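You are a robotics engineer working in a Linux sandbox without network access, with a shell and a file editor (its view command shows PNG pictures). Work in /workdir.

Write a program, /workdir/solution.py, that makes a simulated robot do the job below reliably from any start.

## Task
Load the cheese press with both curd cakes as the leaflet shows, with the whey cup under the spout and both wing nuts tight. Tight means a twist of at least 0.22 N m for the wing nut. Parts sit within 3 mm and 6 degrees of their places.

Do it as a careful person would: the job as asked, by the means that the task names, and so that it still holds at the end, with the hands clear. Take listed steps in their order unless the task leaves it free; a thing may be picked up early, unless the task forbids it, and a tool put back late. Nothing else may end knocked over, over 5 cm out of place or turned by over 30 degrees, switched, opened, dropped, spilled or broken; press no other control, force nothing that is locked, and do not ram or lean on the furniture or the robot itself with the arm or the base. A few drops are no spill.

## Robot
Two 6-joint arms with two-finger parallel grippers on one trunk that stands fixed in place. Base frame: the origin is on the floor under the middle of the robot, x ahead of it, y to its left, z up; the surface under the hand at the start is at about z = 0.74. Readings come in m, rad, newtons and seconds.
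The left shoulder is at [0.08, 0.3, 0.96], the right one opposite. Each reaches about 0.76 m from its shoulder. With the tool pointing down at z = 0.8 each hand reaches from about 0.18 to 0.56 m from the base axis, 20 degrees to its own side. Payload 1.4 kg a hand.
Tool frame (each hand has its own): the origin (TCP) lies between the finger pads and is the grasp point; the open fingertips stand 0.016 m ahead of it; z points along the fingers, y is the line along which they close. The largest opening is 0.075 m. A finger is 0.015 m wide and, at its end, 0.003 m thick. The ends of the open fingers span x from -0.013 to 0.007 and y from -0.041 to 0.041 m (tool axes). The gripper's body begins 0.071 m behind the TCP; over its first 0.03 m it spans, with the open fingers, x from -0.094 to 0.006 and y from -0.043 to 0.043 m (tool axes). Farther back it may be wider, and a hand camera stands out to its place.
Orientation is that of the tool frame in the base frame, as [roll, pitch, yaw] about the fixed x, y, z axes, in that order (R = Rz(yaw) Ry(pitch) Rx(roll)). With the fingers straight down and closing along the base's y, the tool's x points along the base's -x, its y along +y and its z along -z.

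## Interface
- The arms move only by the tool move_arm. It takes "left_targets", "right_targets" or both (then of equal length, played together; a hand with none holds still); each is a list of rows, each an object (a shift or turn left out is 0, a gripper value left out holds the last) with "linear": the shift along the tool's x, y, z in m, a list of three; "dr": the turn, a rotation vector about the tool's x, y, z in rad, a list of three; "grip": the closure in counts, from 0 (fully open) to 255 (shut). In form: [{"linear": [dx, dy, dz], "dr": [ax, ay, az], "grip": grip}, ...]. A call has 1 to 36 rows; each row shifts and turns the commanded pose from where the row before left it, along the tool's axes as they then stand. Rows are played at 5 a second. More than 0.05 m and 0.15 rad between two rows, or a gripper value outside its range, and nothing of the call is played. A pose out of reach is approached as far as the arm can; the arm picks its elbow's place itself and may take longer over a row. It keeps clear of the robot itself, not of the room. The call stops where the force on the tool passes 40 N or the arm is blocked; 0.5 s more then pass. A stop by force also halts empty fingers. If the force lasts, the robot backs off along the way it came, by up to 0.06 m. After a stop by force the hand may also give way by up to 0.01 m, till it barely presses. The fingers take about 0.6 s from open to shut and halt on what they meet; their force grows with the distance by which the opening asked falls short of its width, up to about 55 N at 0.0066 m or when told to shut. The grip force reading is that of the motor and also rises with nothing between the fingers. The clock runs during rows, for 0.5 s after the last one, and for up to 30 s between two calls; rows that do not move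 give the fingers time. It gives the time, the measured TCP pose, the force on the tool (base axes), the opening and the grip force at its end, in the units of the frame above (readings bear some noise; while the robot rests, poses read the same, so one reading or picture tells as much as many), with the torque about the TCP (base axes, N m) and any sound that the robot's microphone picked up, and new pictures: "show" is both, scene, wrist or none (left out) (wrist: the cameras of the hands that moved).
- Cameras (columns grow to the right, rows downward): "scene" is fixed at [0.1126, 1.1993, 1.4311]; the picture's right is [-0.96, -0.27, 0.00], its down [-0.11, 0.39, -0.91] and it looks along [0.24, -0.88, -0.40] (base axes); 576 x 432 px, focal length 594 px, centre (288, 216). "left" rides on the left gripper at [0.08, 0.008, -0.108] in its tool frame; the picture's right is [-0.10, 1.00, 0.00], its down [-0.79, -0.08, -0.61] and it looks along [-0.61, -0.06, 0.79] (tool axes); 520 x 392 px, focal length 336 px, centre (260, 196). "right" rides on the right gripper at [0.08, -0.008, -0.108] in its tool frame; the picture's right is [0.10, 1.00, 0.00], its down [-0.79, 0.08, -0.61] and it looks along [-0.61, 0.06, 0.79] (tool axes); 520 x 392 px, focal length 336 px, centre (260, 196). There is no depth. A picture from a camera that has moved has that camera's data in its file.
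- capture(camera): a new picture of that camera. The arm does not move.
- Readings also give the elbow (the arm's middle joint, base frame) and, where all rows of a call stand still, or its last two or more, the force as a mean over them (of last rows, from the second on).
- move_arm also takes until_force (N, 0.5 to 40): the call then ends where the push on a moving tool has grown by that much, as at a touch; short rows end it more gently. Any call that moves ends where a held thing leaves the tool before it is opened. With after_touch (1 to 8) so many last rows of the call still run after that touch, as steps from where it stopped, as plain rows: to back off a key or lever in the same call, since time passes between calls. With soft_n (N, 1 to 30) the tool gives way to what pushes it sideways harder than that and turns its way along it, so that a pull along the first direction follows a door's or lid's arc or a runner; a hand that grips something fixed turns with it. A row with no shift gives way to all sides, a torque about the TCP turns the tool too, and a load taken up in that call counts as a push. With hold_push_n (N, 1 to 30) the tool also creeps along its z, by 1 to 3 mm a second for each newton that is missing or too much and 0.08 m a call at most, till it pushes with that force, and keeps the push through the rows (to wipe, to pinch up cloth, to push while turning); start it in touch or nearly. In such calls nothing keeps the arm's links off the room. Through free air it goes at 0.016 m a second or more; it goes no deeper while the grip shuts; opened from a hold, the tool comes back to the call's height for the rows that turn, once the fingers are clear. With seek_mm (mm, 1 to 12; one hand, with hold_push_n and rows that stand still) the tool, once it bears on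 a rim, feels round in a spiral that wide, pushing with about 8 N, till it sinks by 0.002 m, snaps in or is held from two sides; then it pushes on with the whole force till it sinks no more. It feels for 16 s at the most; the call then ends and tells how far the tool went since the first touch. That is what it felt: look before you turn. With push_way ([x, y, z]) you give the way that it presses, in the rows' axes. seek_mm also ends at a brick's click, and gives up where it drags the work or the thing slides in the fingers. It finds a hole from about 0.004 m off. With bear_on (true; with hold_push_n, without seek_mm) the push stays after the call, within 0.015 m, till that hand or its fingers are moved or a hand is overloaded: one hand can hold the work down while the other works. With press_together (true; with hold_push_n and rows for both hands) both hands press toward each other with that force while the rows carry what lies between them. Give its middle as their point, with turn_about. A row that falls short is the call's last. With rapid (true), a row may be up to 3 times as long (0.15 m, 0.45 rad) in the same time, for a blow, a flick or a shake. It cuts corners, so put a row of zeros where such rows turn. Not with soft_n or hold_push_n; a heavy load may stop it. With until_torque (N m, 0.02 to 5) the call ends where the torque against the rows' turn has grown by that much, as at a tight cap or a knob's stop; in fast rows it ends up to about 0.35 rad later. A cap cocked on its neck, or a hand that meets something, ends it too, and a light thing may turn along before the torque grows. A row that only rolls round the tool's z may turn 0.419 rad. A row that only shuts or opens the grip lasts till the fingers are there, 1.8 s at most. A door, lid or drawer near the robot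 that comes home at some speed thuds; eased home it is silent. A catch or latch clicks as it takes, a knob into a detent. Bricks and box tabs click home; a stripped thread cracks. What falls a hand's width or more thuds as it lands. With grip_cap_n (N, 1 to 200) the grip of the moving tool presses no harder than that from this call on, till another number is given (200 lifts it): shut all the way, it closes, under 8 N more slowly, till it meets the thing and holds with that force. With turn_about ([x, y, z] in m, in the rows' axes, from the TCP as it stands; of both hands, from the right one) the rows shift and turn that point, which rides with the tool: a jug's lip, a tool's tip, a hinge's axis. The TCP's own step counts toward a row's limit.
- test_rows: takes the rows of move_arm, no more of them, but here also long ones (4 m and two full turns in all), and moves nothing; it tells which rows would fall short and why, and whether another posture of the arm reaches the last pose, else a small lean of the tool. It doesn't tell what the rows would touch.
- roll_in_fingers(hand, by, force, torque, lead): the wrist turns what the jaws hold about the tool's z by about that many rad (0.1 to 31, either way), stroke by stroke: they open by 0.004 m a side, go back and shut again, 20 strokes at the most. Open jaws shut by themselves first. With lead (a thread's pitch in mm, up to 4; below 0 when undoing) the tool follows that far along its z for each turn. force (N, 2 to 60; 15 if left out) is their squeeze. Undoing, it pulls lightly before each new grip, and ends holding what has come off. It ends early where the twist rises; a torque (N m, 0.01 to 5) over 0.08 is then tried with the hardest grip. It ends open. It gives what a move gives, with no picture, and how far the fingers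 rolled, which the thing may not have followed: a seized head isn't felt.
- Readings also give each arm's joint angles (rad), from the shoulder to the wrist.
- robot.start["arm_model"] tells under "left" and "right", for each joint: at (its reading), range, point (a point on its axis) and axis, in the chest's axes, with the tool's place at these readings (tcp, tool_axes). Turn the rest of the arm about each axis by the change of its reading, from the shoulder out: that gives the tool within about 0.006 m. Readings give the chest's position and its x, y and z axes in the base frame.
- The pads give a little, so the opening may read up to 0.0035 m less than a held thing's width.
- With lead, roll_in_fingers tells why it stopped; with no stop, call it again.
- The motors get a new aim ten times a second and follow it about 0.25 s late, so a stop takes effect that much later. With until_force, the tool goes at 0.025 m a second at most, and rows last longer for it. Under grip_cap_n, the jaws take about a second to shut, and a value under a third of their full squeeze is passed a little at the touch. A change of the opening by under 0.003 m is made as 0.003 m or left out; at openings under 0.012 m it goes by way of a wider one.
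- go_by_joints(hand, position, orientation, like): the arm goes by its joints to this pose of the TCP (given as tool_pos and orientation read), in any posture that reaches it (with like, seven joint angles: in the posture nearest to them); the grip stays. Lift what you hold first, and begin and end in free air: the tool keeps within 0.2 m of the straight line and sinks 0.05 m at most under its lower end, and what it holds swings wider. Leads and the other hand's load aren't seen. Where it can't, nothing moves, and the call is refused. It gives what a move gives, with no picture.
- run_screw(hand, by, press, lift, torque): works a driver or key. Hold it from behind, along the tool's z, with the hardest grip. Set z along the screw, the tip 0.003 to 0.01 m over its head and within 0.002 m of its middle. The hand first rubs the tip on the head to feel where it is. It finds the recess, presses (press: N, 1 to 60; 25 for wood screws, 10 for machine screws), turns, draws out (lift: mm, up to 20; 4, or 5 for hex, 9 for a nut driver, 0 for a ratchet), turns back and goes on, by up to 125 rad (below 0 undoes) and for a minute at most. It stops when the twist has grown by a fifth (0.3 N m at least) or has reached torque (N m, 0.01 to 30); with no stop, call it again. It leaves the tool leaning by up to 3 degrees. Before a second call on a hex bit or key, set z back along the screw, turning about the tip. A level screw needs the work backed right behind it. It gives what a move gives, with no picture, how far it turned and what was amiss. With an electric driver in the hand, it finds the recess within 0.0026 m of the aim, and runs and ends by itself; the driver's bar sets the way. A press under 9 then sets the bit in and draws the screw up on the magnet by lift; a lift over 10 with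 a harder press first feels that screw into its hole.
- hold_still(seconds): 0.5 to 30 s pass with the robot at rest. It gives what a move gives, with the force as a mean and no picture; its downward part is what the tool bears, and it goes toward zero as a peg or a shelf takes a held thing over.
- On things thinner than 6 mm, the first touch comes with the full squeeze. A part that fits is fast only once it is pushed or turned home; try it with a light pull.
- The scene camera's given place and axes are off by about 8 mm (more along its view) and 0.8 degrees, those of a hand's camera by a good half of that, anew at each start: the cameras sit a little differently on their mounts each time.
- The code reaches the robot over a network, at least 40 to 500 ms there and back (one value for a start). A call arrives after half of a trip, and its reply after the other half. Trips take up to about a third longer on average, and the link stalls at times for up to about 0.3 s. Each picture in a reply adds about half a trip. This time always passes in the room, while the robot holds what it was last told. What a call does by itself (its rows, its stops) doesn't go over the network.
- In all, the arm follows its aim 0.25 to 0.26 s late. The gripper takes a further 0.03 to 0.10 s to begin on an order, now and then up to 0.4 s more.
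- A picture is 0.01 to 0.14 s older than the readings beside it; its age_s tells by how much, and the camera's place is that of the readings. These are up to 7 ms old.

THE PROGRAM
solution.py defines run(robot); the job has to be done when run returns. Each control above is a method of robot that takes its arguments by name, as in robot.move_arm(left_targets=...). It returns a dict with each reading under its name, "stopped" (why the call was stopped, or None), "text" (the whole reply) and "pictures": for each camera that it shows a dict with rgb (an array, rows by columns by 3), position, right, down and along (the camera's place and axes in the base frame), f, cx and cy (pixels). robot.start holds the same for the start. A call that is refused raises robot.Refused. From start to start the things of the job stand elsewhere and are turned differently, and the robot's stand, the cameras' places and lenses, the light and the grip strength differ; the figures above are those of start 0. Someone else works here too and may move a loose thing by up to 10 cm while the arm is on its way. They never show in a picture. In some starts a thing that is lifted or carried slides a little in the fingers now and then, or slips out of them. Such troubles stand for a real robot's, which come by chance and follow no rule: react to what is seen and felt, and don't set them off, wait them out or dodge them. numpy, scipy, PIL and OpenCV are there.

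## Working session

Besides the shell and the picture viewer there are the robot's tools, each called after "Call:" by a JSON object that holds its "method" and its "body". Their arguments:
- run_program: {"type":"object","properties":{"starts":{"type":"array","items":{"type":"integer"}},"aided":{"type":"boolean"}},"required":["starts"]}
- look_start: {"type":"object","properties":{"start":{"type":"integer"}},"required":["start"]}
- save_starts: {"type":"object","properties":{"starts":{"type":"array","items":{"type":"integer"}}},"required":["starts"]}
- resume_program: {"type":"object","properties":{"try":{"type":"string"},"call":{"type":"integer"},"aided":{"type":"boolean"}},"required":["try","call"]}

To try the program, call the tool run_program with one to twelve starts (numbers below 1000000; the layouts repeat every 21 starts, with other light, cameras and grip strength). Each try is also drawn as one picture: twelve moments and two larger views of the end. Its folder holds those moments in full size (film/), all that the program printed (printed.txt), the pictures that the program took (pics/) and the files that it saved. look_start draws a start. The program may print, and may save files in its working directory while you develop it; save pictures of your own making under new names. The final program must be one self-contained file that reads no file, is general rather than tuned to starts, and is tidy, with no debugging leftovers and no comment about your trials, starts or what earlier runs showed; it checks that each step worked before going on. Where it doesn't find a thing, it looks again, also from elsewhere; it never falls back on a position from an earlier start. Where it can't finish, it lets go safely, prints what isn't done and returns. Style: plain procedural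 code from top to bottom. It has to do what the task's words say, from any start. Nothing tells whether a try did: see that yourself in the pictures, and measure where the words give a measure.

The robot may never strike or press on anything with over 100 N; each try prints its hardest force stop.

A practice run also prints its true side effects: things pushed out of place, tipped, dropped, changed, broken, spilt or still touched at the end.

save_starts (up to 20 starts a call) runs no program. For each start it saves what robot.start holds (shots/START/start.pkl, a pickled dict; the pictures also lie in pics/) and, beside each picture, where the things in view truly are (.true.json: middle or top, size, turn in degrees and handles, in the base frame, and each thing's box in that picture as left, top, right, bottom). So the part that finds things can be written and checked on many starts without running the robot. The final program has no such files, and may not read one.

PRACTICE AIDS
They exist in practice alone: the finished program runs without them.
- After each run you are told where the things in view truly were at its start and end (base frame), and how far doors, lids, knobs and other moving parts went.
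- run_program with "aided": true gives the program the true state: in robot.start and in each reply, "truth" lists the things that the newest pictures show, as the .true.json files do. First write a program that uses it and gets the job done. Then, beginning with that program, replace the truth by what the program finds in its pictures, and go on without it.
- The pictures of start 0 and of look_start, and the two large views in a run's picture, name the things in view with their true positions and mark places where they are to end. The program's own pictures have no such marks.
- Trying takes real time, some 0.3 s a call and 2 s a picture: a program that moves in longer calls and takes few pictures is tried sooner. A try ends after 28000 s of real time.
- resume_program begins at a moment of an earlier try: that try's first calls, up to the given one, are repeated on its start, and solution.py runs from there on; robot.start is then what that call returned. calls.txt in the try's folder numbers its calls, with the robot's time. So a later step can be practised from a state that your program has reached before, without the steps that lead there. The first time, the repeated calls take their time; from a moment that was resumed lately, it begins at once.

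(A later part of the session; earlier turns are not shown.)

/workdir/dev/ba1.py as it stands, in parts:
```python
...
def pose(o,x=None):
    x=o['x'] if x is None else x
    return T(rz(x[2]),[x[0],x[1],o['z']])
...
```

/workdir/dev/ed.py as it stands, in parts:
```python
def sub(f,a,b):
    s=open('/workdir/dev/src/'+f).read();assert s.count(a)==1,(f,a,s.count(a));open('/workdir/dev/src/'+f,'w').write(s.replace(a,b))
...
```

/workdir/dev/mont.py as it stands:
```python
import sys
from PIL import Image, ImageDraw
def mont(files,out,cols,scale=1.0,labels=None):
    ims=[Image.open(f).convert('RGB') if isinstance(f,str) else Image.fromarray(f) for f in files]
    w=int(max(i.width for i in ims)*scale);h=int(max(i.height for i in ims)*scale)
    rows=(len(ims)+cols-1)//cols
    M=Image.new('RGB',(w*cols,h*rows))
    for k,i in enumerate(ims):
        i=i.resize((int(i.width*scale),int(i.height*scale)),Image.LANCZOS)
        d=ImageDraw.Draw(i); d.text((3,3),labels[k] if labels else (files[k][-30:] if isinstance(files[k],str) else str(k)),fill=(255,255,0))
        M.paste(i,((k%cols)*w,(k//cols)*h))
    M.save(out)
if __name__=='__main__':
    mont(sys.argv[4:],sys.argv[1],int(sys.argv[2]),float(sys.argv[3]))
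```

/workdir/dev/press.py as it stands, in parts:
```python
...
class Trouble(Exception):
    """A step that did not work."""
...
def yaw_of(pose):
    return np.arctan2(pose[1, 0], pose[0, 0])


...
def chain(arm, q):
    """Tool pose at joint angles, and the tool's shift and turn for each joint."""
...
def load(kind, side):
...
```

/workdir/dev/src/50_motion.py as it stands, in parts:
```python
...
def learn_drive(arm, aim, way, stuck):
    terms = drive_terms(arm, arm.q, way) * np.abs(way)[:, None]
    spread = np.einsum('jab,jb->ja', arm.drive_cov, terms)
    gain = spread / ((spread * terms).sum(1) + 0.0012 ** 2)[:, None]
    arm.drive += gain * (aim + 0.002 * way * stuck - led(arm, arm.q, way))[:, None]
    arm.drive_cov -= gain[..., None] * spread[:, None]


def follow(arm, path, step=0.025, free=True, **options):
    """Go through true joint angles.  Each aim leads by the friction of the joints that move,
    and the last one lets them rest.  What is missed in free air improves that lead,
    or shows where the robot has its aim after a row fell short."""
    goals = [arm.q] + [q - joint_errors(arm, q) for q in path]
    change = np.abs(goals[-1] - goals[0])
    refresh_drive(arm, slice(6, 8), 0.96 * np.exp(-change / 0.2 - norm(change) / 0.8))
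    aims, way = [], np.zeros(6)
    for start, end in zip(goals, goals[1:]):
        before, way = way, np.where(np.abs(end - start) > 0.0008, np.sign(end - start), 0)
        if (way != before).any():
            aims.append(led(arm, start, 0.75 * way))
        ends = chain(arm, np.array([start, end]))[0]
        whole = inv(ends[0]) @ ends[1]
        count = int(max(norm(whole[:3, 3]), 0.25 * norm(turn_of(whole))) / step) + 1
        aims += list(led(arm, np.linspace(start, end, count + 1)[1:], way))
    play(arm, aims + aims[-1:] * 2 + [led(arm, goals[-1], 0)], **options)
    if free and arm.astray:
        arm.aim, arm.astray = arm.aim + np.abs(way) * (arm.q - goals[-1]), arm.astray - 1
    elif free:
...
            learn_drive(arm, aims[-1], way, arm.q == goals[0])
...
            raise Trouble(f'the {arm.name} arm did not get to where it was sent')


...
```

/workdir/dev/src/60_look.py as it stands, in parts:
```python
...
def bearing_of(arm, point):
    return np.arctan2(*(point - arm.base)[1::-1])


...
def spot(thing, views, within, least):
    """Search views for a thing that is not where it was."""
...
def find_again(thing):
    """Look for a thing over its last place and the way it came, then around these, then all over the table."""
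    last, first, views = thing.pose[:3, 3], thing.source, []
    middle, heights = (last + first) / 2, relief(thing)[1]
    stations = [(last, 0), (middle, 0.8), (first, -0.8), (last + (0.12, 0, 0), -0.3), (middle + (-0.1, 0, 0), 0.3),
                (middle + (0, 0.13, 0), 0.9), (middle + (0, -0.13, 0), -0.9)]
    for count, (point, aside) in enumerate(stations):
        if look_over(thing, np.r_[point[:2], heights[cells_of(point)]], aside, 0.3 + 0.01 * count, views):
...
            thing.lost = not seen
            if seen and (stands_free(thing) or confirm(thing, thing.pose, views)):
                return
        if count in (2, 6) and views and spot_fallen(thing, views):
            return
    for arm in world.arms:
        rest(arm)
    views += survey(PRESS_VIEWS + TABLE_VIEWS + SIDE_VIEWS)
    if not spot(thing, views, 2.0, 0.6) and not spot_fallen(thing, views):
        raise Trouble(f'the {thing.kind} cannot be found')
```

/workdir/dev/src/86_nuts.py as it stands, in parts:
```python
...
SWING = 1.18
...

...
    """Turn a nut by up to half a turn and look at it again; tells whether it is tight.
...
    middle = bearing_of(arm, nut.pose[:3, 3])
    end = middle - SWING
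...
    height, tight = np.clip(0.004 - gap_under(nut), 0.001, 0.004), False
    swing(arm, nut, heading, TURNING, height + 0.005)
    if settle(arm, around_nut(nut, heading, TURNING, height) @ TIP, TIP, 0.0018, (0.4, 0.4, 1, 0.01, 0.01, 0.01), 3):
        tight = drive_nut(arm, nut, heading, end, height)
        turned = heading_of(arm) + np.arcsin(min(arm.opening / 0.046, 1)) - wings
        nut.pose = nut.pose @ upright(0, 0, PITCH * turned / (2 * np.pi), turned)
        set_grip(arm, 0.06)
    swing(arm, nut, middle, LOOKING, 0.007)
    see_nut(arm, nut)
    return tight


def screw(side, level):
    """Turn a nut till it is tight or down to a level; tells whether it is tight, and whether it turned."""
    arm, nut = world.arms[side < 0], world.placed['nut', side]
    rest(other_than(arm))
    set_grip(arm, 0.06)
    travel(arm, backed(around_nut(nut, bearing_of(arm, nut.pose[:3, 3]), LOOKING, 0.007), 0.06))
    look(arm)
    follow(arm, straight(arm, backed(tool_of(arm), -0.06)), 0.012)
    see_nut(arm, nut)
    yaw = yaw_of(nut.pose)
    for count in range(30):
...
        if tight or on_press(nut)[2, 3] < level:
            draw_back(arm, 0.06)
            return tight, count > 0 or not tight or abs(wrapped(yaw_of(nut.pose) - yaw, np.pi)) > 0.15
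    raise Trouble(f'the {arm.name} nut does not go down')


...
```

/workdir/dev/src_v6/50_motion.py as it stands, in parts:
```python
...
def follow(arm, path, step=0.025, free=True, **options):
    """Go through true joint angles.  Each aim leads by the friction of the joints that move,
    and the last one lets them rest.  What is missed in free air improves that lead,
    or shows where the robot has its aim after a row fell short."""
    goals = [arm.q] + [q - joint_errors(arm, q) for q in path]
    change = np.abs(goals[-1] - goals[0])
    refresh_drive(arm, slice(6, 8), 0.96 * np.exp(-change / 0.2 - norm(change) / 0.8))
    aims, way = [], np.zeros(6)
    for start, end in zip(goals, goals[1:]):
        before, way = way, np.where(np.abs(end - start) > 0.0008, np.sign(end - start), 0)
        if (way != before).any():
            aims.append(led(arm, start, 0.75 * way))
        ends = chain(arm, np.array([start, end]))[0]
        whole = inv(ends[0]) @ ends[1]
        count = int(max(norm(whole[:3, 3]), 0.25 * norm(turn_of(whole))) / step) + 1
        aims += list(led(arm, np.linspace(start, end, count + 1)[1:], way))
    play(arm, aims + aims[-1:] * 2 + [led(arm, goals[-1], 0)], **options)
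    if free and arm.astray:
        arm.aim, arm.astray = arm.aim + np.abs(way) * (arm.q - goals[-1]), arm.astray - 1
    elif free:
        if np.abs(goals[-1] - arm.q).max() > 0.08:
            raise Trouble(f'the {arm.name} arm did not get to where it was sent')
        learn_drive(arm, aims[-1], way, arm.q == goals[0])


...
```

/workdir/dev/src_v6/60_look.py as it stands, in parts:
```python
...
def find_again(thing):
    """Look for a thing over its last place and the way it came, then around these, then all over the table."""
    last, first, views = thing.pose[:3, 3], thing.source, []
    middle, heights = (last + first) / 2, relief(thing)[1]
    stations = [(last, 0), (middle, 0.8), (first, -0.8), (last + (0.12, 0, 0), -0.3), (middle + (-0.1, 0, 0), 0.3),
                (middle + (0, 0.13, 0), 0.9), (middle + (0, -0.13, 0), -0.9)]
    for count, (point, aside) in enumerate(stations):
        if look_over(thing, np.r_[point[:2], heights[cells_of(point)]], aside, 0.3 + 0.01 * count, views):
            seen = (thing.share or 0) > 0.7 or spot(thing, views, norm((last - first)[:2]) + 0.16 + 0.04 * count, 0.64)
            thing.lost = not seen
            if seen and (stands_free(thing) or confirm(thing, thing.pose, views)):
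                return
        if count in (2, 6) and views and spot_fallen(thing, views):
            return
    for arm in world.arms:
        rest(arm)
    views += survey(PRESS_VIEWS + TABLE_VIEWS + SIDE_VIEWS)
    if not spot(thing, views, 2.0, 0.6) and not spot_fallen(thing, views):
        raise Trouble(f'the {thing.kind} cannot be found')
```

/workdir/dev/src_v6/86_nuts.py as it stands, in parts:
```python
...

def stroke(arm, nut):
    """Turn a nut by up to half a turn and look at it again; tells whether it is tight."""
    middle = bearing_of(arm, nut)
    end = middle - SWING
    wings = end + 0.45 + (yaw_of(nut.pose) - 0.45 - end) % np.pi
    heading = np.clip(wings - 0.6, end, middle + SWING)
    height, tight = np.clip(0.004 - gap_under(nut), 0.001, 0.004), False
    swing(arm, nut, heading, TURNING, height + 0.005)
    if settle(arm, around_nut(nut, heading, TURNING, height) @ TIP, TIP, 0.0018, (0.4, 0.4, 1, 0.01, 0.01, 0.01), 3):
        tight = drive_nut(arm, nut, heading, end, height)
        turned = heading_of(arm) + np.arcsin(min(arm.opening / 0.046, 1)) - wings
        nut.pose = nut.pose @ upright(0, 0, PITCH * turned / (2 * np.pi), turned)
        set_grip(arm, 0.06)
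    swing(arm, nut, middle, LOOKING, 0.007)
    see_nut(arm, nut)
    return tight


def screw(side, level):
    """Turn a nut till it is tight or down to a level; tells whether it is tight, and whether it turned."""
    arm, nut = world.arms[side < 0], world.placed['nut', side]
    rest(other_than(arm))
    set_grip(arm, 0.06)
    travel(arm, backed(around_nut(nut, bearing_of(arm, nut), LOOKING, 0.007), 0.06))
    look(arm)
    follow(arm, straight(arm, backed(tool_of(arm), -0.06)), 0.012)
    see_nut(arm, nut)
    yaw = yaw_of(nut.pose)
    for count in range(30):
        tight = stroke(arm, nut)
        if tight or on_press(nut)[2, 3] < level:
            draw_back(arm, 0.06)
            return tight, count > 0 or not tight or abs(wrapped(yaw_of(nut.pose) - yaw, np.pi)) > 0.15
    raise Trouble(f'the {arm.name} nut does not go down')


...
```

```bash
cd /workdir; cat dev/ed.py; cat > dev/t.py <<'E'
from ed import *
sub('50_motion.py',"""        if np.abs(goals[-1] - arm.q).max() > 0.08:
            raise Trouble(f'the {arm.name} arm did not get to where it was sent')
        learn_drive(arm, aims[-1], way, arm.q == goals[0])
""","""        if np.abs(goals[-1] - arm.q).max() < 0.08:
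            learn_drive(arm, aims[-1], way, arm.q == goals[0])
        elif norm((chain(arm, goals[-1])[0] - chain(arm, arm.q)[0]) @ (0, 0, 0.05, 1)) > 0.02:
            raise Trouble(f'the {arm.name} arm did not get to where it was sent')
""")
sub('86_nuts.py','''def stroke(arm, nut):
    """Turn a nut by up to half a turn and look at it again; tells whether it is tight."""
    middle = bearing_of(arm, nut.pose[:3, 3])
    end = middle - SWING
    wings = end + 0.45 + (yaw_of(nut.pose) - 0.45 - end) % np.pi
    heading = np.clip(wings - 0.6, end, middle + SWING)
''','''def stroke(arm, nut, least):
    """Turn a nut by up to half a turn and look at it again; tells whether it is tight.
    Wings that stand within a least angle of the end of the swing are taken from its start."""
    middle = bearing_of(arm, nut.pose[:3, 3])
    end = middle - SWING
    wings = end + least + (yaw_of(nut.pose) - least - end) % np.pi
    heading = np.clip(wings - 0.6, end + 0.3, middle + SWING)
''')
sub('86_nuts.py',"tight = stroke(arm, nut)","tight = stroke(arm, nut, 0.6 if count % 2 else 0.52)")
sub('60_look.py',"""            seen = (thing.share or 0) > 0.7 or spot(thing, views, norm((last - first)[:2]) + 0.16 + 0.04 * count, 0.64)
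""","""            within, share = norm((last - first)[:2]) + 0.16 + 0.04 * count, thing.share or 0
            seen = spot(thing, views, within, max(0.64, share - 0.03)) or share > 0.7
""")
E
cd dev; python3 t.py; sed -i 's/lambda r,n,arm,nut:say(. STROKE/lambda r,n,arm,nut,l:say('"'"' STROKE/' dv.py; grep -n STROKE dv.py; cd ..; sh dev/build.sh; grep -n -A70 "CHECKPOINT 08" runs/037_start110/trace.txt | cut -c1-200
```

```text
def sub(f,a,b):
    s=open('/workdir/dev/src/'+f).read();assert s.count(a)==1,(f,a,s.count(a));open('/workdir/dev/src/'+f,'w').write(s.replace(a,b))
def between(f,a,b,new):
    s=open('/workdir/dev/src/'+f).read();assert s.count(a)==1,(f,a,s.count(a));i=s.index(a);j=s.index(b,i+1) if b else len(s)
    open('/workdir/dev/src/'+f,'w').write(s[:i]+new+s[j:])
118:    wrap('stroke',lambda r,n,arm,nut,l:say(' STROKE',arm.name[0],r,round(gap_under(nut),4),tell(nut)))
178:[286 t=590 w=746] CHECKPOINT 08
179-[286 t=590 w=747]  TAKE bar r 3.8 w32 l30 h-9 bar est [ 534.5 -387.7  748. ] yaw -9.2 tilt 0.0 | true [ 523. -386.  748.] yaw -9.0 tilt 0
180-[287 t=593 w=749]  grip (0.052000000000000005,) -> 0.0519 0.0
181-[289 t=598 w=753]  look r bar1.00 nut0.90
182-[291 t=601 w=757]  look r bar0.98 nut0.97
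183-[293 t=605 w=760]  look r bar0.99 nut0.91
184-[295 t=609 w=763]  settle True 2 calls [-0.2  0.2 -0.5] [8. 4. 1.]
185-[296 t=611 w=764]  grip (0, 200) -> 0.0316 51.3
186-[298 t=613 w=767]  look r bar0.92 nut0.94 bar est [ 534.4 -387.3  772.9] yaw -9.5 tilt 0.1 | true [ 523. -386.  773.] yaw -10.0 tilt 0
187-[298 t=613 w=768]  TAKEN bar est [ 534.4 -387.3  772.9] yaw -9.5 tilt 0.1 | true [ 523. -386.  773.] yaw -10.0 tilt 0
188-[300 t=619 w=776]  look r pre0.95 mou0.93 fol0.95 fol0.97 bar0.94 pan0.74 bar est [ 409.5 -131.5 1009. ] yaw 68.5 tilt 0.2 | true [ 399. -131. 1009.] yaw 68.0 tilt 0
189-[301 t=622 w=778]  grip (0.041999999999999996,) -> 0.0421 0.2
190-[303 t=629 w=786]  look l pre0.94 fol1.00 bar0.83 pan0.80 nut0.83 bar est [ 409.4 -130.6 1010.2] yaw 68.6 tilt 0.3 | true [ 399. -131. 1010.] yaw 68.0 tilt 0
191-[304 t=632 w=789]  settle True 1 calls [-0.2 -0.4  0.7] [-4. -2.  6.]
192-[306 t=635 w=793]  look r pre0.93 mou0.70 mou1.00 fol0.94 fol0.97 bar0.94 pan0.69 bar est [ 409.5 -130.9 1010.1] yaw 68.6 tilt 0.3 | true [ 399. -131. 1010.] yaw 68.0 tilt 0
193-[307 t=635 w=795]  look l pre0.98 fol0.99 bar0.78 bar est [ 409.5 -130.9 1010.1] yaw 68.6 tilt 0.3 | true [ 399. -131. 1010.] yaw 68.0 tilt 0
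194-[310 t=642 w=800]  settle True 3 calls [-0.3 -0.7  0.3] [-0.  2.  5.]
195-[311 t=644 w=802]  grip (0, 200) -> 0.0152 51.1
196-[312 t=646 w=804]  grip (0.075,) -> 0.0749 0.1
197-[314 t=648 w=809]  look r pre0.96 mou0.97 fol1.00 fol1.00 bar0.98 pan0.72 bar est [ 409.8 -130.5 1009.4] yaw 68.6 tilt 0.1 | true [ 400. -131. 1010.] yaw 68.0 tilt 0
198-[315 t=648 w=811]  look l pre0.97 fol0.99 bar0.73 nut0.71 bar est [ 409.7 -130.7 1009.6] yaw 68.6 tilt 0.0 | true [ 400. -131. 1010.] yaw 68.0 tilt 0
199-[315 t=648 w=811]  PASSED bar est [ 409.7 -130.7 1009.6] yaw 68.6 tilt 0.0 | true [ 400. -131. 1010.] yaw 68.0 tilt 0
200-[319 t=663 w=825]  look r pre0.92 mou0.85 fol0.98 fol0.97 bar1.00 pan0.79 cup0.96 bar est [548.7   2.7 978.5] yaw 90.5 tilt 1.8 | true [539.   2. 978.] yaw 90.0 tilt 2
201-[320 t=663 w=828]  look l pre0.90 mou0.89 fol0.95 bar0.77 pan0.91 bar est [548.6   3.2 978.9] yaw 90.6 tilt 1.8 | true [539.   2. 978.] yaw 90.0 tilt 2
202-[324 t=672 w=835]  settle True 4 calls [0.1 0.1 0.1] [-1. 14. -2.]
203-[325 t=672 w=838]  look r pre0.98 mou0.82 fol1.00 fol0.97 bar0.98 pan0.78 cup0.88 bar est [548.2  -0.4 964. ] yaw 90.1 tilt 2.2 | true [539.  -1. 964.] yaw 90.0 tilt 2
204-[326 t=672 w=840]  look l pre0.92 mou0.67 mou0.88 fol0.94 bar0.76 pan0.97 bar est [548.3   0.1 964. ] yaw 90.1 tilt 2.2 | true [539.  -1. 964.] yaw 90.0 tilt 2
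205-[330 t=681 w=848]  settle False 4 calls [ 0.8 -0.3  1.8] [ 3. 14. -4.]
206-[331 t=681 w=849]  look r pre0.91 mou0.87 fol0.98 fol0.97 bar0.99 pan0.70 cup0.94 bar est [548.   -1.1 963.8] yaw 89.9 tilt 1.9 | true [538.  -2. 963.] yaw 90.0 tilt 2
207-[332 t=681 w=851]  look l pre0.90 mou0.85 fol0.96 bar0.77 pan0.91 bar est [547.9  -1.2 963.7] yaw 89.9 tilt 1.9 | true [538.  -2. 963.] yaw 90.0 tilt 2
208-[334 t=685 w=855]  look r pre0.94 mou0.87 fol0.99 fol0.92 bar0.98 pan0.76 cup0.91 bar est [548.   -1.1 960.6] yaw 89.9 tilt 1.8 | true [538.  -2. 960.] yaw 90.0 tilt 2
209-[335 t=685 w=858]  look l pre0.93 mou0.89 fol0.95 bar0.79 pan0.94 bar est [548.   -1.2 960.7] yaw 89.9 tilt 1.9 | true [538.  -2. 960.] yaw 90.0 tilt 2
210-[337 t=689 w=862]  look r pre0.96 mou0.83 fol0.92 fol0.97 bar0.98 pan0.71 cup0.92 bar est [548.7  -2.1 971.8] yaw 89.9 tilt 2.0 | true [539.  -3. 971.] yaw 90.0 tilt 2
211-[338 t=689 w=865]  look l pre0.88 mou0.87 fol0.86 bar0.81 pan0.91 bar est [548.7  -2.  971.8] yaw 89.9 tilt 2.0 | true [539.  -3. 971.] yaw 90.0 tilt 2
212-[341 t=696 w=871]  settle True 3 calls [0.1 0.3 0.2] [ 1.  0. -3.]
213-[342 t=696 w=873]  look r pre0.92 mou0.82 fol0.93 fol0.84 bar1.00 pan0.74 cup0.93 bar est [547.5  -0.5 964.7] yaw 89.9 tilt 2.1 | true [537.  -2. 964.] yaw 90.0 tilt 2
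214-[343 t=696 w=876]  look l pre0.90 mou0.87 fol0.95 bar0.74 pan0.91 bar est [547.5  -0.8 964.9] yaw 89.9 tilt 2.1 | true [537.  -2. 965.] yaw 90.0 tilt 2
215-[345 t=700 w=880]  look r pre0.95 mou0.78 fol0.90 fol0.96 bar0.99 pan0.72 cup0.95 bar est [547.6  -0.9 960.9] yaw 89.9 tilt 1.6 | true [538.  -2. 960.] yaw 90.0 tilt 2
216-[346 t=700 w=883]  look l pre0.91 mou0.87 fol0.96 bar0.72 pan0.91 bar est [547.5  -1.  960.9] yaw 89.9 tilt 1.6 | true [538.  -2. 960.] yaw 90.0 tilt 2
217-[348 t=703 w=886]  look r pre0.94 mou0.84 fol0.95 fol0.97 bar1.00 pan0.74 cup0.91 bar est [547.3  -1.  971.3] yaw 89.9 tilt 1.9 | true [537.  -2. 971.] yaw 90.0 tilt 2
218-[349 t=703 w=888]  look l pre0.91 mou0.91 fol0.97 bar0.78 pan0.88 bar est [547.3  -1.  971.5] yaw 89.9 tilt 1.9 | true [537.  -2. 971.] yaw 90.0 tilt 2
219-[351 t=709 w=893]  settle True 2 calls [0.1 0.2 0.3] [ 2. -8.  5.]
220-[352 t=709 w=895]  look r pre0.94 mou0.77 fol0.91 fol0.93 bar0.98 pan0.75 cup0.92 bar est [549.1  -0.5 963.7] yaw 90.5 tilt 1.9 | true [539.  -1. 963.] yaw 90.0 tilt 2
221-[353 t=709 w=898]  look l pre0.92 mou0.89 fol0.93 bar0.80 pan0.98 bar est [549.1  -0.3 963.5] yaw 90.5 tilt 1.9 | true [539.  -1. 963.] yaw 90.0 tilt 2
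222-[355 t=713 w=902]  look r pre0.96 mou0.86 fol0.95 fol1.00 bar0.99 pan0.74 cup0.93 bar est [549.4   0.6 959.7] yaw 90.7 tilt 1.5 | true [539.  -1. 960.] yaw 90.0 tilt 1
223-[356 t=713 w=904]  look l pre0.90 mou0.81 mou0.89 fol0.89 bar0.74 pan0.82 bar est [549.2  -0.  960.2] yaw 90.6 tilt 1.5 | true [539.  -1. 960.] yaw 90.0 tilt 1
224-[358 t=716 w=908]  look r pre0.94 mou0.85 fol0.90 fol1.00 bar0.99 pan0.74 cup0.96 bar est [548.8  -0.5 968.5] yaw 90.5 tilt 1.7 | true [539.  -1. 968.] yaw 90.0 tilt 2
225-[359 t=716 w=911]  look l pre0.89 mou0.89 fol0.93 bar0.76 pan1.00 bar est [548.9  -0.3 968.5] yaw 90.5 tilt 1.7 | true [539.  -1. 968.] yaw 90.0 tilt 2
226-[363 t=725 w=919]  settle True 4 calls [-0.2  0.1  1.3] [-0. 22. -9.]
227-[364 t=725 w=920]  look r pre0.90 mou0.90 fol0.86 fol0.87 bar0.99 pan0.74 cup0.93 bar est [545.9  -0.7 964.7] yaw 89.7 tilt 2.3 | true [536.  -2. 964.] yaw 89.0 tilt 2
228-[365 t=725 w=922]  look l pre0.89 mou0.69 mou0.88 fol0.92 bar0.77 pan0.90 bar est [545.9  -0.7 964.8] yaw 89.7 tilt 2.3 | true [536.  -2. 964.] yaw 89.0 tilt 2
229-[367 t=729 w=927]  look r pre0.93 mou0.80 fol0.88 fol0.79 bar1.00 pan0.77 cup0.94 bar est [546.3  -0.4 960.4] yaw 89.7 tilt 2.0 | true [536.  -2. 960.] yaw 89.0 tilt 2
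230-[368 t=729 w=929]  look l pre0.89 mou0.88 fol0.92 bar0.81 pan0.87 bar est [546.2  -0.8 960.6] yaw 89.6 tilt 2.0 | true [536.  -2. 960.] yaw 89.0 tilt 2
231-[370 t=733 w=933]  look r pre0.93 mou0.78 fol0.89 fol0.93 bar1.00 pan0.74 cup0.90 bar est [546.2  -1.8 968.6] yaw 89.6 tilt 2.0 | true [536.  -2. 968.] yaw 89.0 tilt 2
232-[371 t=733 w=935]  look l pre0.88 mou0.90 fol0.90 bar0.75 pan0.97 bar est [546.4  -1.4 968.6] yaw 89.6 tilt 2.0 | true [536.  -2. 968.] yaw 89.0 tilt 2
233-[373 t=738 w=939]  settle True 2 calls [-0.3  0.1 -0.2] [ -2. -16.   3.]
234-[374 t=738 w=941]  look r pre0.93 mou0.77 fol0.85 fol0.96 bar0.99 pan0.79 cup0.96 bar est [547.4   0.3 963.6] yaw 90.3 tilt 2.3 | true [537.  -1. 963.] yaw 90.0 tilt 2
235-[375 t=738 w=944]  look l pre0.96 mou0.88 fol0.92 bar0.76 pan0.93 bar est [547.4   0.2 963.8] yaw 90.3 tilt 2.3 | true [537.  -1. 964.] yaw 90.0 tilt 2
236-[377 t=742 w=947]  look r pre0.93 mou0.90 fol0.86 fol0.79 bar1.00 pan0.80 cup0.90 bar est [547.7   0.4 958.7] yaw 90.2 tilt 1.8 | true [537.  -1. 959.] yaw 90.0 tilt 2
237-[378 t=742 w=949]  look l pre0.96 mou0.87 fol0.93 bar0.73 pan0.97 bar est [547.6   0.1 959. ] yaw 90.2 tilt 1.8 | true [537.  -1. 959.] yaw 90.0 tilt 2
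238-[380 t=746 w=952]  look r pre0.91 mou0.84 fol0.97 fol0.91 bar0.98 pan0.72 cup0.92 bar est [547.5  -0.1 969. ] yaw 90.2 tilt 2.0 | true [537.  -1. 968.] yaw 90.0 tilt 2
239-[381 t=746 w=954]  look l pre0.92 mou0.86 fol0.93 bar0.78 pan0.97 bar est [547.5   0.1 968.8] yaw 90.2 tilt 2.0 | true [537.  -1. 968.] yaw 90.0 tilt 2
240-[385 t=755 w=962]  settle False 4 calls [ 0.   1.1 -0.1] [ 0.  7. -3.]
241-[386 t=755 w=963]  look r pre0.92 mou0.86 fol0.98 fol0.89 bar0.99 pan0.77 cup0.94 bar est [547.4  -0.6 963.5] yaw 90.0 tilt 2.0 | true [537.  -2. 963.] yaw 90.0 tilt 2
242-[387 t=755 w=965]  look l pre0.94 mou0.87 fol0.90 bar0.77 pan0.99 bar est [547.4  -0.9 963.8] yaw 89.9 tilt 2.0 | true [537.  -2. 964.] yaw 90.0 tilt 2
243-[389 t=759 w=970]  look r pre0.93 mou0.87 fol0.96 fol0.78 bar1.00 pan0.79 cup0.90 bar est [547.2  -1.4 960.9] yaw 89.9 tilt 1.8 | true [538.  -2. 961.] yaw 90.0 tilt 2
244-[390 t=759 w=972]  look l pre0.93 mou0.88 fol0.91 bar0.71 pan0.92 bar est [547.4  -1.1 960.9] yaw 89.9 tilt 1.8 | true [538.  -2. 961.] yaw 90.0 tilt 2
245-[392 t=762 w=976]  look r pre0.96 mou0.83 fol0.94 fol1.00 bar0.98 pan0.72 cup0.91 bar est [548.   -1.1 969.4] yaw 89.9 tilt 1.8 | true [538.  -2. 969.] yaw 90.0 tilt 2
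246-[393 t=762 w=979]  look l pre0.86 mou0.67 mou0.86 fol0.90 bar0.78 pan0.97 bar est [547.9  -1.4 969.5] yaw 89.9 tilt 1.9 | true [538.  -2. 969.] yaw 90.0 tilt 2
247-[397 t=771 w=986]  settle True 4 calls [-0.1 -0.3  0.8] [  8. -10.   6.]
248-[398 t=771 w=988]  look r pre0.92 mou0.82 fol0.95 fol0.96 bar0.98 pan0.77 cup0.90 bar est [549.9  -1.  964. ] yaw 90.5 tilt 1.7 | true [540.  -2. 964.] yaw 90.0 tilt 2
```

```bash
cd /workdir; cat dev/src/84_bar.py dev/src/70_plan.py
```

```text
# ---------------------------------------------------------------- the bar

FLAT = hold((0.080, 0, 0.008), 0.016, 200, spare=0.026)
BAR_REST = 0.169
HANDED = np.array([0.001, 0.001, 0.001, 0.03, 0.03, 0.03])
ON_RODS = np.array([0.0005, 0.0005, 0.0015, 0.01, 0.015, 0.004])


def plan_bar(bar, giver):
    """One hand lifts the bar by its sides.  No arm reaches over the rods with that grip,
    so the other hand takes it over in the air, by its top and bottom."""
    taker = other_than(giver)
    side = taker.side
    grips = np.array([leaning(FLAT.point + (0.02 * skew, -0.003 * side, 0), side * (skew - np.pi / 2), np.pi / 2,
                              side * np.pi / 2) @ frame(-PAD) for skew in np.radians([-5, 5, 12])])
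    seat = world.press.pose @ upright(0, 0, BAR_REST, side * np.pi / 2)
    seated = grip_costs(taker, bar, seat, grips, 0.05, FLAT.width + 0.010)
    meetings = [upright(x, side * y, 1.0, side * yaw) for x in (0.36, 0.41) for y in (-0.13, -0.08) for yaw in (0.9, 1.2)]
    costs = np.array([seated + grip_costs(taker, bar, meeting, grips, 0, FLAT.opening) for meeting in meetings])
    meeting, grip = np.unravel_index(costs.argmin(), costs.shape)
    plan = plan_move(giver, bar, meetings[meeting], 0, (0, np.pi))
    plan.cost += costs.min()
    plan.flip = upright(0, 0, 0, plan.turn)
    plan.meeting, plan.second = meetings[meeting] @ plan.flip, plan.flip @ grips[grip]
    return plan


def pass_bar(plan):
    bar, giver, taker = plan.thing, plan.arm, other_than(plan.arm)
    travel(giver, plan.meeting @ inv(bar.pose))
    sight(giver, bar)
    set_grip(taker, FLAT.opening)
    travel(taker, backed(place_of(bar) @ plan.second, 0.06))
    sight(taker, bar)
    settle(taker, backed(place_of(bar) @ plan.second, 0.04), np.eye(4), 0.002, SQUARE, 3)
    follow(taker, straight(taker, place_of(bar) @ plan.second), 0.012)
    sight(giver, bar)
    sight(taker, bar)
    settle(taker, place_of(bar) @ plan.second @ frame(PAD), frame(PAD), 0.0012, (1, 1, 1, 0.06, 0.06, 0.04), 5)
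    shut_on(taker, bar, Record(**{**vars(FLAT), 'point': carry(plan.flip, FLAT.point[None])[0]}))
    bar.flip = plan.flip
    loosen(bar, HANDED, inv(bar.pose))
    set_grip(giver, OPEN)
    draw_back(giver)
    look(giver, bar)
    sight(taker, bar)


def hole_of(bar, side):
    """The frame, in the held bar, of the hole for the rod on one side."""
    return bar.flip @ frame((side * bar.holder.side * ROD_Y, 0, 0))


def hole_height(bar, side):
    return (on_press(bar) @ hole_of(bar, side))[2, 3] - ROD_TOP


def bar_pose(bar, height, slope, aside, skew=0.0):
    """The bar with its near hole so high over the top of its rod, and its far end raised."""
    side = bar.holder.side
    near = rod_frame(side, ROD_TOP + height, side * np.pi / 2 + skew) @ frame(turn=(0, slope, 0))
    return shifted(near, aside) @ inv(hole_of(bar, side))


def see_bar(bar):
    look(other_than(bar.holder), bar)
    look(bar.holder, bar)


def ease_bar(bar, pose, step):
    follow(bar.holder, straight(bar.holder, pose @ inv(bar.pose)), step, free=False)
    see_bar(bar)


def onto_near_rod(bar):
    """Slip the near hole over its rod; gives how far aside from where it was seen it went on."""
    arm, hole, weights = bar.holder, hole_of(bar, bar.holder.side), (1, 1, 0.4, 0.06, 0.015, 0.05)
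    for aside in 0.0009 * ASIDE:
        for _ in range(5):
            see_bar(bar)
            goal = bar_pose(bar, 0, 0.035, aside - 0.0025 * sinking(arm, place_of(bar))[0]) @ hole
            if settle(arm, goal, bar.pose @ hole, 0.0004, weights, 0):
                break
            settle(arm, goal, bar.pose @ hole, 0.0005, weights, 4)
        down = sinking(arm, place_of(bar))[1] * (hole_height(bar, arm.side) + 0.005)
        follow(arm, [joints_of(arm) + down], 0.004, free=False)
        see_bar(bar)
        if hole_height(bar, arm.side) < -0.0025:
            return aside
        rise(arm, 0.008)
    raise Trouble('the bar does not go over the first rod')


def onto_far_rod(bar, aside):
    """Swing the bar about the near rod and lower its far hole; gives the skew at which that went on."""
    arm, hole, weights = bar.holder, hole_of(bar, -bar.holder.side), (1, 0.3, 0.3, 0.05, 0.015, 0.15)
    for skew in 0.0045 * np.array([0, 0, 1, -1, 2, -2]):
        for _ in range(4):
            goal = bar_pose(bar, -0.005, 0.035, aside, skew) @ hole
            if settle(arm, goal, bar.pose @ hole, 0.0005, weights, 0):
                break
            settle(arm, goal, bar.pose @ hole, 0.0005, weights, 3, False)
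            see_bar(bar)
        ease_bar(bar, bar_pose(bar, -0.007, -0.005, aside, skew), 0.002)
        if hole_height(bar, -arm.side) < -0.003:
            return skew
        ease_bar(bar, bar_pose(bar, -0.005, 0.04, aside, skew), 0.004)
    raise Trouble('the bar does not go over the second rod')


def thread_bar(bar):
    """Put the bar over both rods, down onto the followers."""
    arm, watcher = bar.holder, other_than(bar.holder)
    rest(watcher)
    travel(arm, bar_pose(bar, 0.018, 0.035, 0) @ inv(bar.pose))
    watch_rod(watcher, -arm.side)
    aside = onto_near_rod(bar)
    skew = onto_far_rod(bar, aside)
    ease_bar(bar, bar_pose(bar, BAR_REST - ROD_TOP - 0.001, 0, aside, skew), 0.004)
    if max(hole_height(bar, side) for side in SIDES) > BAR_REST - ROD_TOP + 0.012:
        raise Trouble('the bar jams on the rods')
    lying = upright(0, 0, BAR_REST, arm.side * np.pi / 2) @ bar.flip
    let_go(arm, rod_frame(0, BAR_REST)[2, 3])
    tie_to_press(bar, lying, ON_RODS)
    look(watcher, bar)
    sight(arm, bar)
    if on_press(bar)[2, 3] + ROD_Y * tilt_of(on_press(bar)) > BAR_REST + 0.006:
        raise Trouble('the bar does not lie on the followers')


# ---------------------------------------------------------------- choosing grips

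PAD = np.array([0.003, 0, 0.014])
ANY = np.radians(np.arange(-180, 180, 10))
LEANS = np.radians(np.arange(10, 66, 5))
BACK = 0.045
TIPS_BACK = 0.42  # a part that is let go with less tilt ends upright


def hold(point, width, force, headings=ANY, spare=0.020, squeeze=0.0, leans=LEANS, roll=0.0):
    """A way to hold a part: where the pads go, and from which sides of it the fingers may come."""
    return Record(point=np.array(point, float), width=width, force=force, headings=headings, leans=leans,
                  opening=min(width + spare, OPEN), squeeze=squeeze, roll=roll)


HOLDS = dict(
    cup=[hold((0, 0, 0.024), 0.0488, 12)],
    pan=[hold((-0.056, 0, 0.0058), 0.0238, 200, [0])],
    mould=[hold((0, 0, 0.048), 0.0592, 10)],
    cake=[hold((0, 0, 0.035), 0.051, 3, squeeze=0.005)],
    follower=[hold((0, 0, 0.034), 0.022, 25)],
    bar=[hold((s * -0.055, 0, 0.0058), 0.032, 200, [np.pi * (s < 0)]) for s in SIDES],
    nut=[hold((0, 0, 0.0052), 0.018, 30, np.radians([-10, 0, 10, 170, 180, 190]), 0.024),
         hold((0, 0, 0.009), 0.044, 20, np.radians([-90, 90])),
         hold((0, 0, 0.0144), 0.043, 20, ANY[np.abs(np.sin(ANY)) > 0.9], leans=np.radians(np.arange(60, 111, 5)))])
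BY_ENDS = {kind: [hold((0, 0, length / 2), length, way.force, [0, np.pi], squeeze=way.squeeze, roll=np.pi / 2)]
           for kind, length in dict(cup=0.044, mould=0.070, cake=0.045).items() for way in HOLDS[kind]}


def grip_pose(way, heading, lean):
    """The tool in the frame of the part that it holds."""
    return frame(way.point, (way.roll, 0, 0)) @ leaning((0, 0, 0), heading, lean) @ frame(-PAD)


def backed(pose, by):
    return pose @ frame((0, 0, -by))


def grip_costs(arm, thing, place, grips, rise, opening, slack=0.0):
    """How awkward each grip is where the thing stands at a place, comes from above or goes up.
    There may be many places for one grip instead."""
    poses = place @ grips
    stops = np.stack([poses, backed(poses, BACK / 2), backed(poses, BACK), shifted(poses, rise * UP)], 1)
    room = np.full(len(poses), -1.0)
    outward = np.einsum('nij,ni->jn', poses[:, :2, :3], unit(poses[:, :2, 3] - arm.base[:2]))
    natural = ((outward[2] > -0.15) | (outward[0] < -0.3)) & (poses[:, 2, 2] < 0.35)
    if natural.any():
        room[natural] = solve_joints(arm, stops[natural])[1].reshape(-1, 4).min(1) + 20 * slack
    costs = np.full(len(poses), np.inf)
    fit = room > 0
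    if fit.any():
        skin, around = hand_skin(opening), scenery(thing)
        tips = skin[:, 2] > -0.012
        stops, aloft = stops[fit].reshape(-1, 4, 4), frame(2 * UP)
        body = clearance(stops, skin[~tips], around).reshape(-1, 4).min(1)
        own = clearance(aloft @ (inv(place) @ poses)[fit], skin[skin[:, 2] < -0.06], [(thing.shape, aloft)])
        body = np.minimum(body, 0.005 + own)
        ends = clearance(stops, skin[tips], around).reshape(-1, 4).min(1)
        cost = 0.15 / (room[fit] + 0.1) + (0.007 / np.maximum(body, 1e-4)) ** 2 + 0.003 / np.maximum(ends, 1e-4)
        costs[fit] = np.where((body + slack > 0.003) & (ends + slack > 0.001), cost, np.inf)
    return costs


def hidden_from(eyes, point, apart_from):
    """From which places other things hide a point."""
    return np.any([covered(shape, carry(inv(at), eyes), carry(inv(at), point[None])[0], 0.004)
                   for shape, at in scenery(apart_from)], axis=0)


def taking_costs(arm, thing, way, leans):
    """All grips of one way, lean by lean, and how awkward they are where the thing is now.
    The camera should have a free view, and grips that have not worked are less welcome."""
    grips = np.array([grip_pose(way, heading, lean) for lean in leans for heading in way.headings])
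    poses, point = thing.pose @ grips, carry(thing.pose, way.point[None])[0]
    costs = grip_costs(arm, thing, thing.pose, grips, 0.025, way.opening) + 8 * max(-arm.side * thing.pose[1, 3] - 0.05, 0)
    costs += sum(1.5 * hidden_from((backed(poses, back) @ arm.mount)[:, :3, 3], point, thing) for back in (0, BACK))
    costs += sum(0.5 * (norm(poses - tried, axis=(1, 2)) < 0.5) for tried in thing.tried)
    return grips, costs.reshape(len(leans), -1)


def plan_move(arm, thing, goal, rise, turns):
    """The best grip to carry a thing to a goal, where it may stand at any of some turns."""
    plans = []
    for way in HOLDS[thing.kind]:
        grips, costs = taking_costs(arm, thing, way, way.leans)
        costs += 0.4 * (way.leans[:, None] - 0.55) ** 2
        for turn in (0,) if way.headings is ANY or np.isinf(costs).all() else turns:
            putting = grip_costs(arm, thing, goal @ upright(0, 0, 0, turn), grips, rise, way.width + 0.010).reshape(costs.shape)
            total = (costs + (putting.min(1, keepdims=True) if way.headings is ANY else putting)).ravel()
            plans.append(Record(arm=arm, thing=thing, way=way, grip=grips[total.argmin()], turn=turn, cost=total.min()))
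    return cheapest(plans)


def unhandy(lean):
    """The cost of a grip that leans too far for standing a part on the table."""
    return 10 * np.maximum(np.abs(lean - 0.15) - 0.75, 0)


def plan_pick_up(thing):
    """The best grip on a fallen thing; one by its ends only serves to carry it into the open."""
    plans, leans = [], np.radians(np.arange(-175, 180, 5))
    for arm in world.arms:
        for way in HOLDS[thing.kind] + BY_ENDS.get(thing.kind, []):
            grips, costs = taking_costs(arm, thing, way, leans)
            total = (costs + (25 if way.roll else unhandy(leans[:, None]))).ravel()
            plans.append(Record(arm=arm, thing=thing, way=way, grip=grips[total.argmin()], cost=total.min()))
    return cheapest(plans)


def free_places(thing):
    """Open places on the table, spread out from the middle in front of the press."""
    grid = np.array([(x, y, TABLE + 0.005) for x in np.arange(0.30, 0.56, 0.03) for y in np.arange(-0.51, 0.52, 0.03)])
    gaps = np.min([distance(shape, carry(inv(at), grid)) for shape, at in scenery(thing)], axis=0)
    gaps -= norm(thing.shape.skin[:, :2], axis=1).max()
    places = []
    for k in np.argsort(norm(grid[:, :2] - (0.33, 0), axis=1) - 4 * np.minimum(gaps, 0.05)):
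        if gaps[k] > 0.02 and all(norm(grid[k] - place[:3, 3]) > 0.1 for place in places):
            places.append(upright(*grid[k, :2], TABLE))
    return places[:10]


def resting_pose(thing):
    """Where on the table to let go of a held thing: so that it stands, if the grip allows,
    or else lies low, and so that it is easy to take again."""
    arm, way, leans = thing.holder, thing.holder.way, np.radians(np.arange(-50, 66, 5))
    poses = np.array([leaning((0, 0, 0), heading, lean) @ thing.pose for heading in ANY[::2] for lean in leans])
    middles = carry(poses, thing.shape.middle[None])[:, 0]
    lowest, tilts = carry(poses, thing.shape.skin)[..., 2].min(1), tilt_of(poses)
    unsteady = np.where(tilts < TIPS_BACK, 12 * tilts, 20 + 3 * np.abs(tilts - np.pi / 2) + 400 * (middles[:, 2] - lowest))
    heading = np.arctan2(-thing.pose[1, 0], thing.pose[1, 1])
    options = []
    for place in free_places(thing)[:6]:
        at = shifted(poses, place[:3, 3] - np.c_[middles[:, :2], lowest])
        costs = unsteady + grip_costs(arm, thing, at, inv(thing.pose), 0.02, way.width + 0.010, 0.001)
        best = costs.reshape(-1, len(leans)).argmin(1) + np.arange(0, len(at), len(leans))
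        again = [unhandy(lean) + grip_costs(hand, thing, at[best], grip_pose(way, heading + turn, lean), 0.025, way.opening)
                 for hand in world.arms for turn in (0, np.pi) for lean in (-1.4, -1.05, -0.75, 0.6, 1.05, 1.35, 1.65)]
        costs = costs[best] + np.minimum(np.min(again, axis=0), 18) + 4 * abs(place[1, 3])
        options.append(Record(cost=costs.min(), pose=at[best[costs.argmin()]]))
    if not options or np.isinf(cheapest(options).cost):
        raise Trouble(f'there is nowhere to put the {thing.kind} down')
    return cheapest(options).pose


def cheapest(plans):
    return min(plans, key=lambda plan: plan.cost)


def best_turn(thing, goal, rise, turns):
    """How to turn a thing at its goal, now that it shows how it sits in the fingers."""
    arm = thing.holder
    grips = np.array([upright(0, 0, 0, turn) @ inv(thing.pose) for turn in turns])
    costs = grip_costs(arm, thing, goal, grips, rise, arm.way.width + 0.010, 0.002)
    if np.isinf(costs).all():
        raise Trouble(f'the {thing.kind} sits badly in the fingers')
    return turns[costs.argmin()]
```

```bash
cd /workdir; grep -nE "TROUBLE|NEAR|FAR|PUT|CHECKPOINT|DROP|FOUND|TAKE |RESTING|SETDOWN|CONFIRM|FALLEN" runs/037_start110/trace.txt | sed -n '/CHECKPOINT 08/,$p' | cut -c1-230; cat > dev/t.py <<'E'
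from dv import *
L=pickle.load(open('/workdir/runs/037_start110/log.pkl','rb'))
for t in L[325][2].get('truth',[]):
    if t['name'] in('cheese press','pressure bar') or 'press' in t['name']: print(t)
d=pickle.load(open('/workdir/runs/037_start110/ck_08.pkl','rb'));print(d['press'].pose*1e3)
d=pickle.load(open('/workdir/runs/037_start110/ck_09.pkl','rb'));print(d['press'].pose*1e3)
E
python3 dev/t.py; ls runs/037_start110/ov | sed -n '95,125p' | tr '\n' ' '
```

```text
178:[286 t=590 w=746] CHECKPOINT 08
179:[286 t=590 w=747]  TAKE bar r 3.8 w32 l30 h-9 bar est [ 534.5 -387.7  748. ] yaw -9.2 tilt 0.0 | true [ 523. -386.  748.] yaw -9.0 tilt 0
268:[431 t=819 w=1054]  TROUBLE the bar does not go over the first rod < insist load_bar thread_bar onto_near_rod
330:[532 t=964 w=1265]  TROUBLE the bar does not go over the first rod < insist load_bar thread_bar onto_near_rod
381:[616 t=1087 w=1439]  NEAR [0. 0. 0.]
394:[633 t=1110 w=1472]  FAR 0.0
400:[640 t=1122 w=1486]  PUT bar est [548.1  -1.5 917.4] yaw 90.4 tilt 0.1 | true [538.  -1. 917.] yaw 90.0 tilt 0
401:[640 t=1122 w=1486] CHECKPOINT 09
402:[640 t=1122 w=1491]  TAKE nut r 1.3 w44 l40 h9 nut est [ 592.1 -500.7  751. ] yaw -80.9 tilt 0.0
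411:[655 t=1163 w=1522] DROP nut est [ 570.3 -228.2  918.2] yaw -66.5 tilt 0.7 | true [ 559. -227.  918.] yaw -66.0 tilt 0
412:[656 t=1165 w=1523]  TROUBLE test drop < insist load put
416:[660 t=1175 w=1530]  FOUND nut est [ 570.5 -228.   751. ] yaw -66.5 tilt 0.0 | true [ 559. -227.  751.] yaw -66.0 tilt 0
417:[660 t=1175 w=1536]  TAKE nut r 1.2 w44 l40 h24 nut est [ 570.5 -228.   751. ] yaw -66.5 tilt 0.0 | true [ 559. -227.  751.] yaw -66.0 tilt 0
426:[675 t=1208 w=1564] DROP nut est [ 540.5 -205.   876.2] yaw -65.4 tilt 22.9 | true [ 529. -203.  876.] yaw -65.0 tilt 23
427:[676 t=1210 w=1565]  TROUBLE test drop < insist load put
432:[680 t=1221 w=1574]  FOUND nut est [ 683.1 -127.5  751. ] yaw -69.1 tilt 0.0 | true [ 672. -128.  751.] yaw -69.0 tilt 0
433:[680 t=1221 w=1579]  TAKE nut r 1.6 w44 l30 h-33 nut est [ 356.6 -329.6  751. ] yaw 56.6 tilt 0.0 | true [ 672. -128.  751.] yaw -69.0 tilt 0
455:[711 t=1281 w=1636]  PUT nut est [ 547.8 -101.7  943.9] yaw 120.7 tilt 0.4 | true [ 538. -100.  943.] yaw -59.0 tilt 0
456:[711 t=1281 w=1636] CHECKPOINT 10
457:[711 t=1281 w=1639]  TAKE nut r 3.2 w44 l40 h21 nut est [ 683.3 -128.9  751.1] yaw -68.7 tilt 0.0 | true [ 672. -128.  751.] yaw -69.0 tilt 0
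459:[713 t=1290 w=1650]  TROUBLE the right arm finds no clear way < insist load fetch make_way take travel
460:[713 t=1290 w=1653]  TAKE nut r 3.7 w44 l40 h21 nut est [ 683.3 -128.9  751.1] yaw -68.7 tilt 0.0 | true [ 672. -128.  751.] yaw -69.0 tilt 0
462:[714 t=1300 w=1668]  TROUBLE the right arm finds no clear way < insist load fetch make_way take travel
463:[714 t=1300 w=1672]  TAKE nut r 4.2 w44 l40 h21 nut est [ 683.3 -128.9  751.1] yaw -68.7 tilt 0.0 | true [ 672. -128.  751.] yaw -69.0 tilt 0
465:[715 t=1310 w=1684]  TROUBLE the right arm finds no clear way < insist load fetch make_way take travel
466:[715 t=1310 w=1687]  TAKE nut r 4.7 w44 l40 h21 nut est [ 683.3 -128.9  751.1] yaw -68.7 tilt 0.0 | true [ 672. -128.  751.] yaw -69.0 tilt 0
468:[716 t=1320 w=1698]  TROUBLE the right arm finds no clear way < insist load fetch make_way take travel
469:[716 t=1320 w=1701]  TAKE nut r 5.2 w44 l40 h21 nut est [ 683.3 -128.9  751.1] yaw -68.7 tilt 0.0 | true [ 672. -128.  751.] yaw -69.0 tilt 0
471:[717 t=1329 w=1712]  TROUBLE the right arm finds no clear way < insist load fetch make_way take travel
472:[717 t=1329 w=1715]  TAKE nut r 5.7 w44 l40 h21 nut est [ 683.3 -128.9  751.1] yaw -68.7 tilt 0.0 | true [ 672. -128.  751.] yaw -69.0 tilt 0
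474:[718 t=1339 w=1727]  TROUBLE the right arm finds no clear way < insist load fetch make_way take travel
475:[718 t=1339 w=1730]  TAKE nut r 6.2 w44 l40 h21 nut est [ 683.3 -128.9  751.1] yaw -68.7 tilt 0.0 | true [ 672. -128.  751.] yaw -69.0 tilt 0
477:[719 t=1348 w=1741]  TROUBLE the right arm finds no clear way < insist load fetch make_way take travel
478:[719 t=1348 w=1744]  TAKE nut r 6.7 w44 l40 h21 nut est [ 683.3 -128.9  751.1] yaw -68.7 tilt 0.0 | true [ 672. -128.  751.] yaw -69.0 tilt 0
480:[720 t=1358 w=1758]  TROUBLE the right arm finds no clear way < insist load fetch make_way take travel
{'name': 'pressure bar', 'centre': [0.539, -0.001, 0.964], 'size': [0.24, 0.032, 0.016], 'yaw': 90.0, 'tilt': 2, 'foot_top_z': [0.951, 0.976]}
{'name': 'press leaflet', 'centre': [0.786, 0.131, 0.873], 'size': [0.42, 0.193, 0.265], 'yaw': -96.0, 'tilt': 0, 'foot_top_z': [0.74, 1.005]}
[[1000.     -2.55   -0.08  547.78]
 [   2.55 1000.     -0.3    -1.03]
 [   0.08    0.3  1000.    739.68]
 [   0.      0.      0.   1000.  ]]
[[1000.     -3.02    0.03  547.74]
 [   3.02 1000.     -0.37   -1.03]
 [  -0.03    0.37 1000.    739.66]
 [   0.      0.      0.   1000.  ]]
0337_r.jpg 0338_l.jpg 0342_r.jpg 0343_l.jpg 0345_r.jpg 0346_l.jpg 0348_r.jpg 0349_l.jpg 0352_r.jpg 0353_l.jpg 0355_r.jpg 0356_l.jpg 0358_r.jpg 0359_l.jpg 0364_r.jpg 0365_l.jpg 0367_r.jpg 0368_l.jpg 0370_r.jpg 0371_l.jpg 0374_r.jpg 0375_l.jpg 0377_r.jpg 0378_l.jpg 0380_r.jpg 0381_l.jpg 0386_r.jpg 0387_l.jpg 0389_r.jpg 0390_l.jpg 0392_r.jpg 
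```

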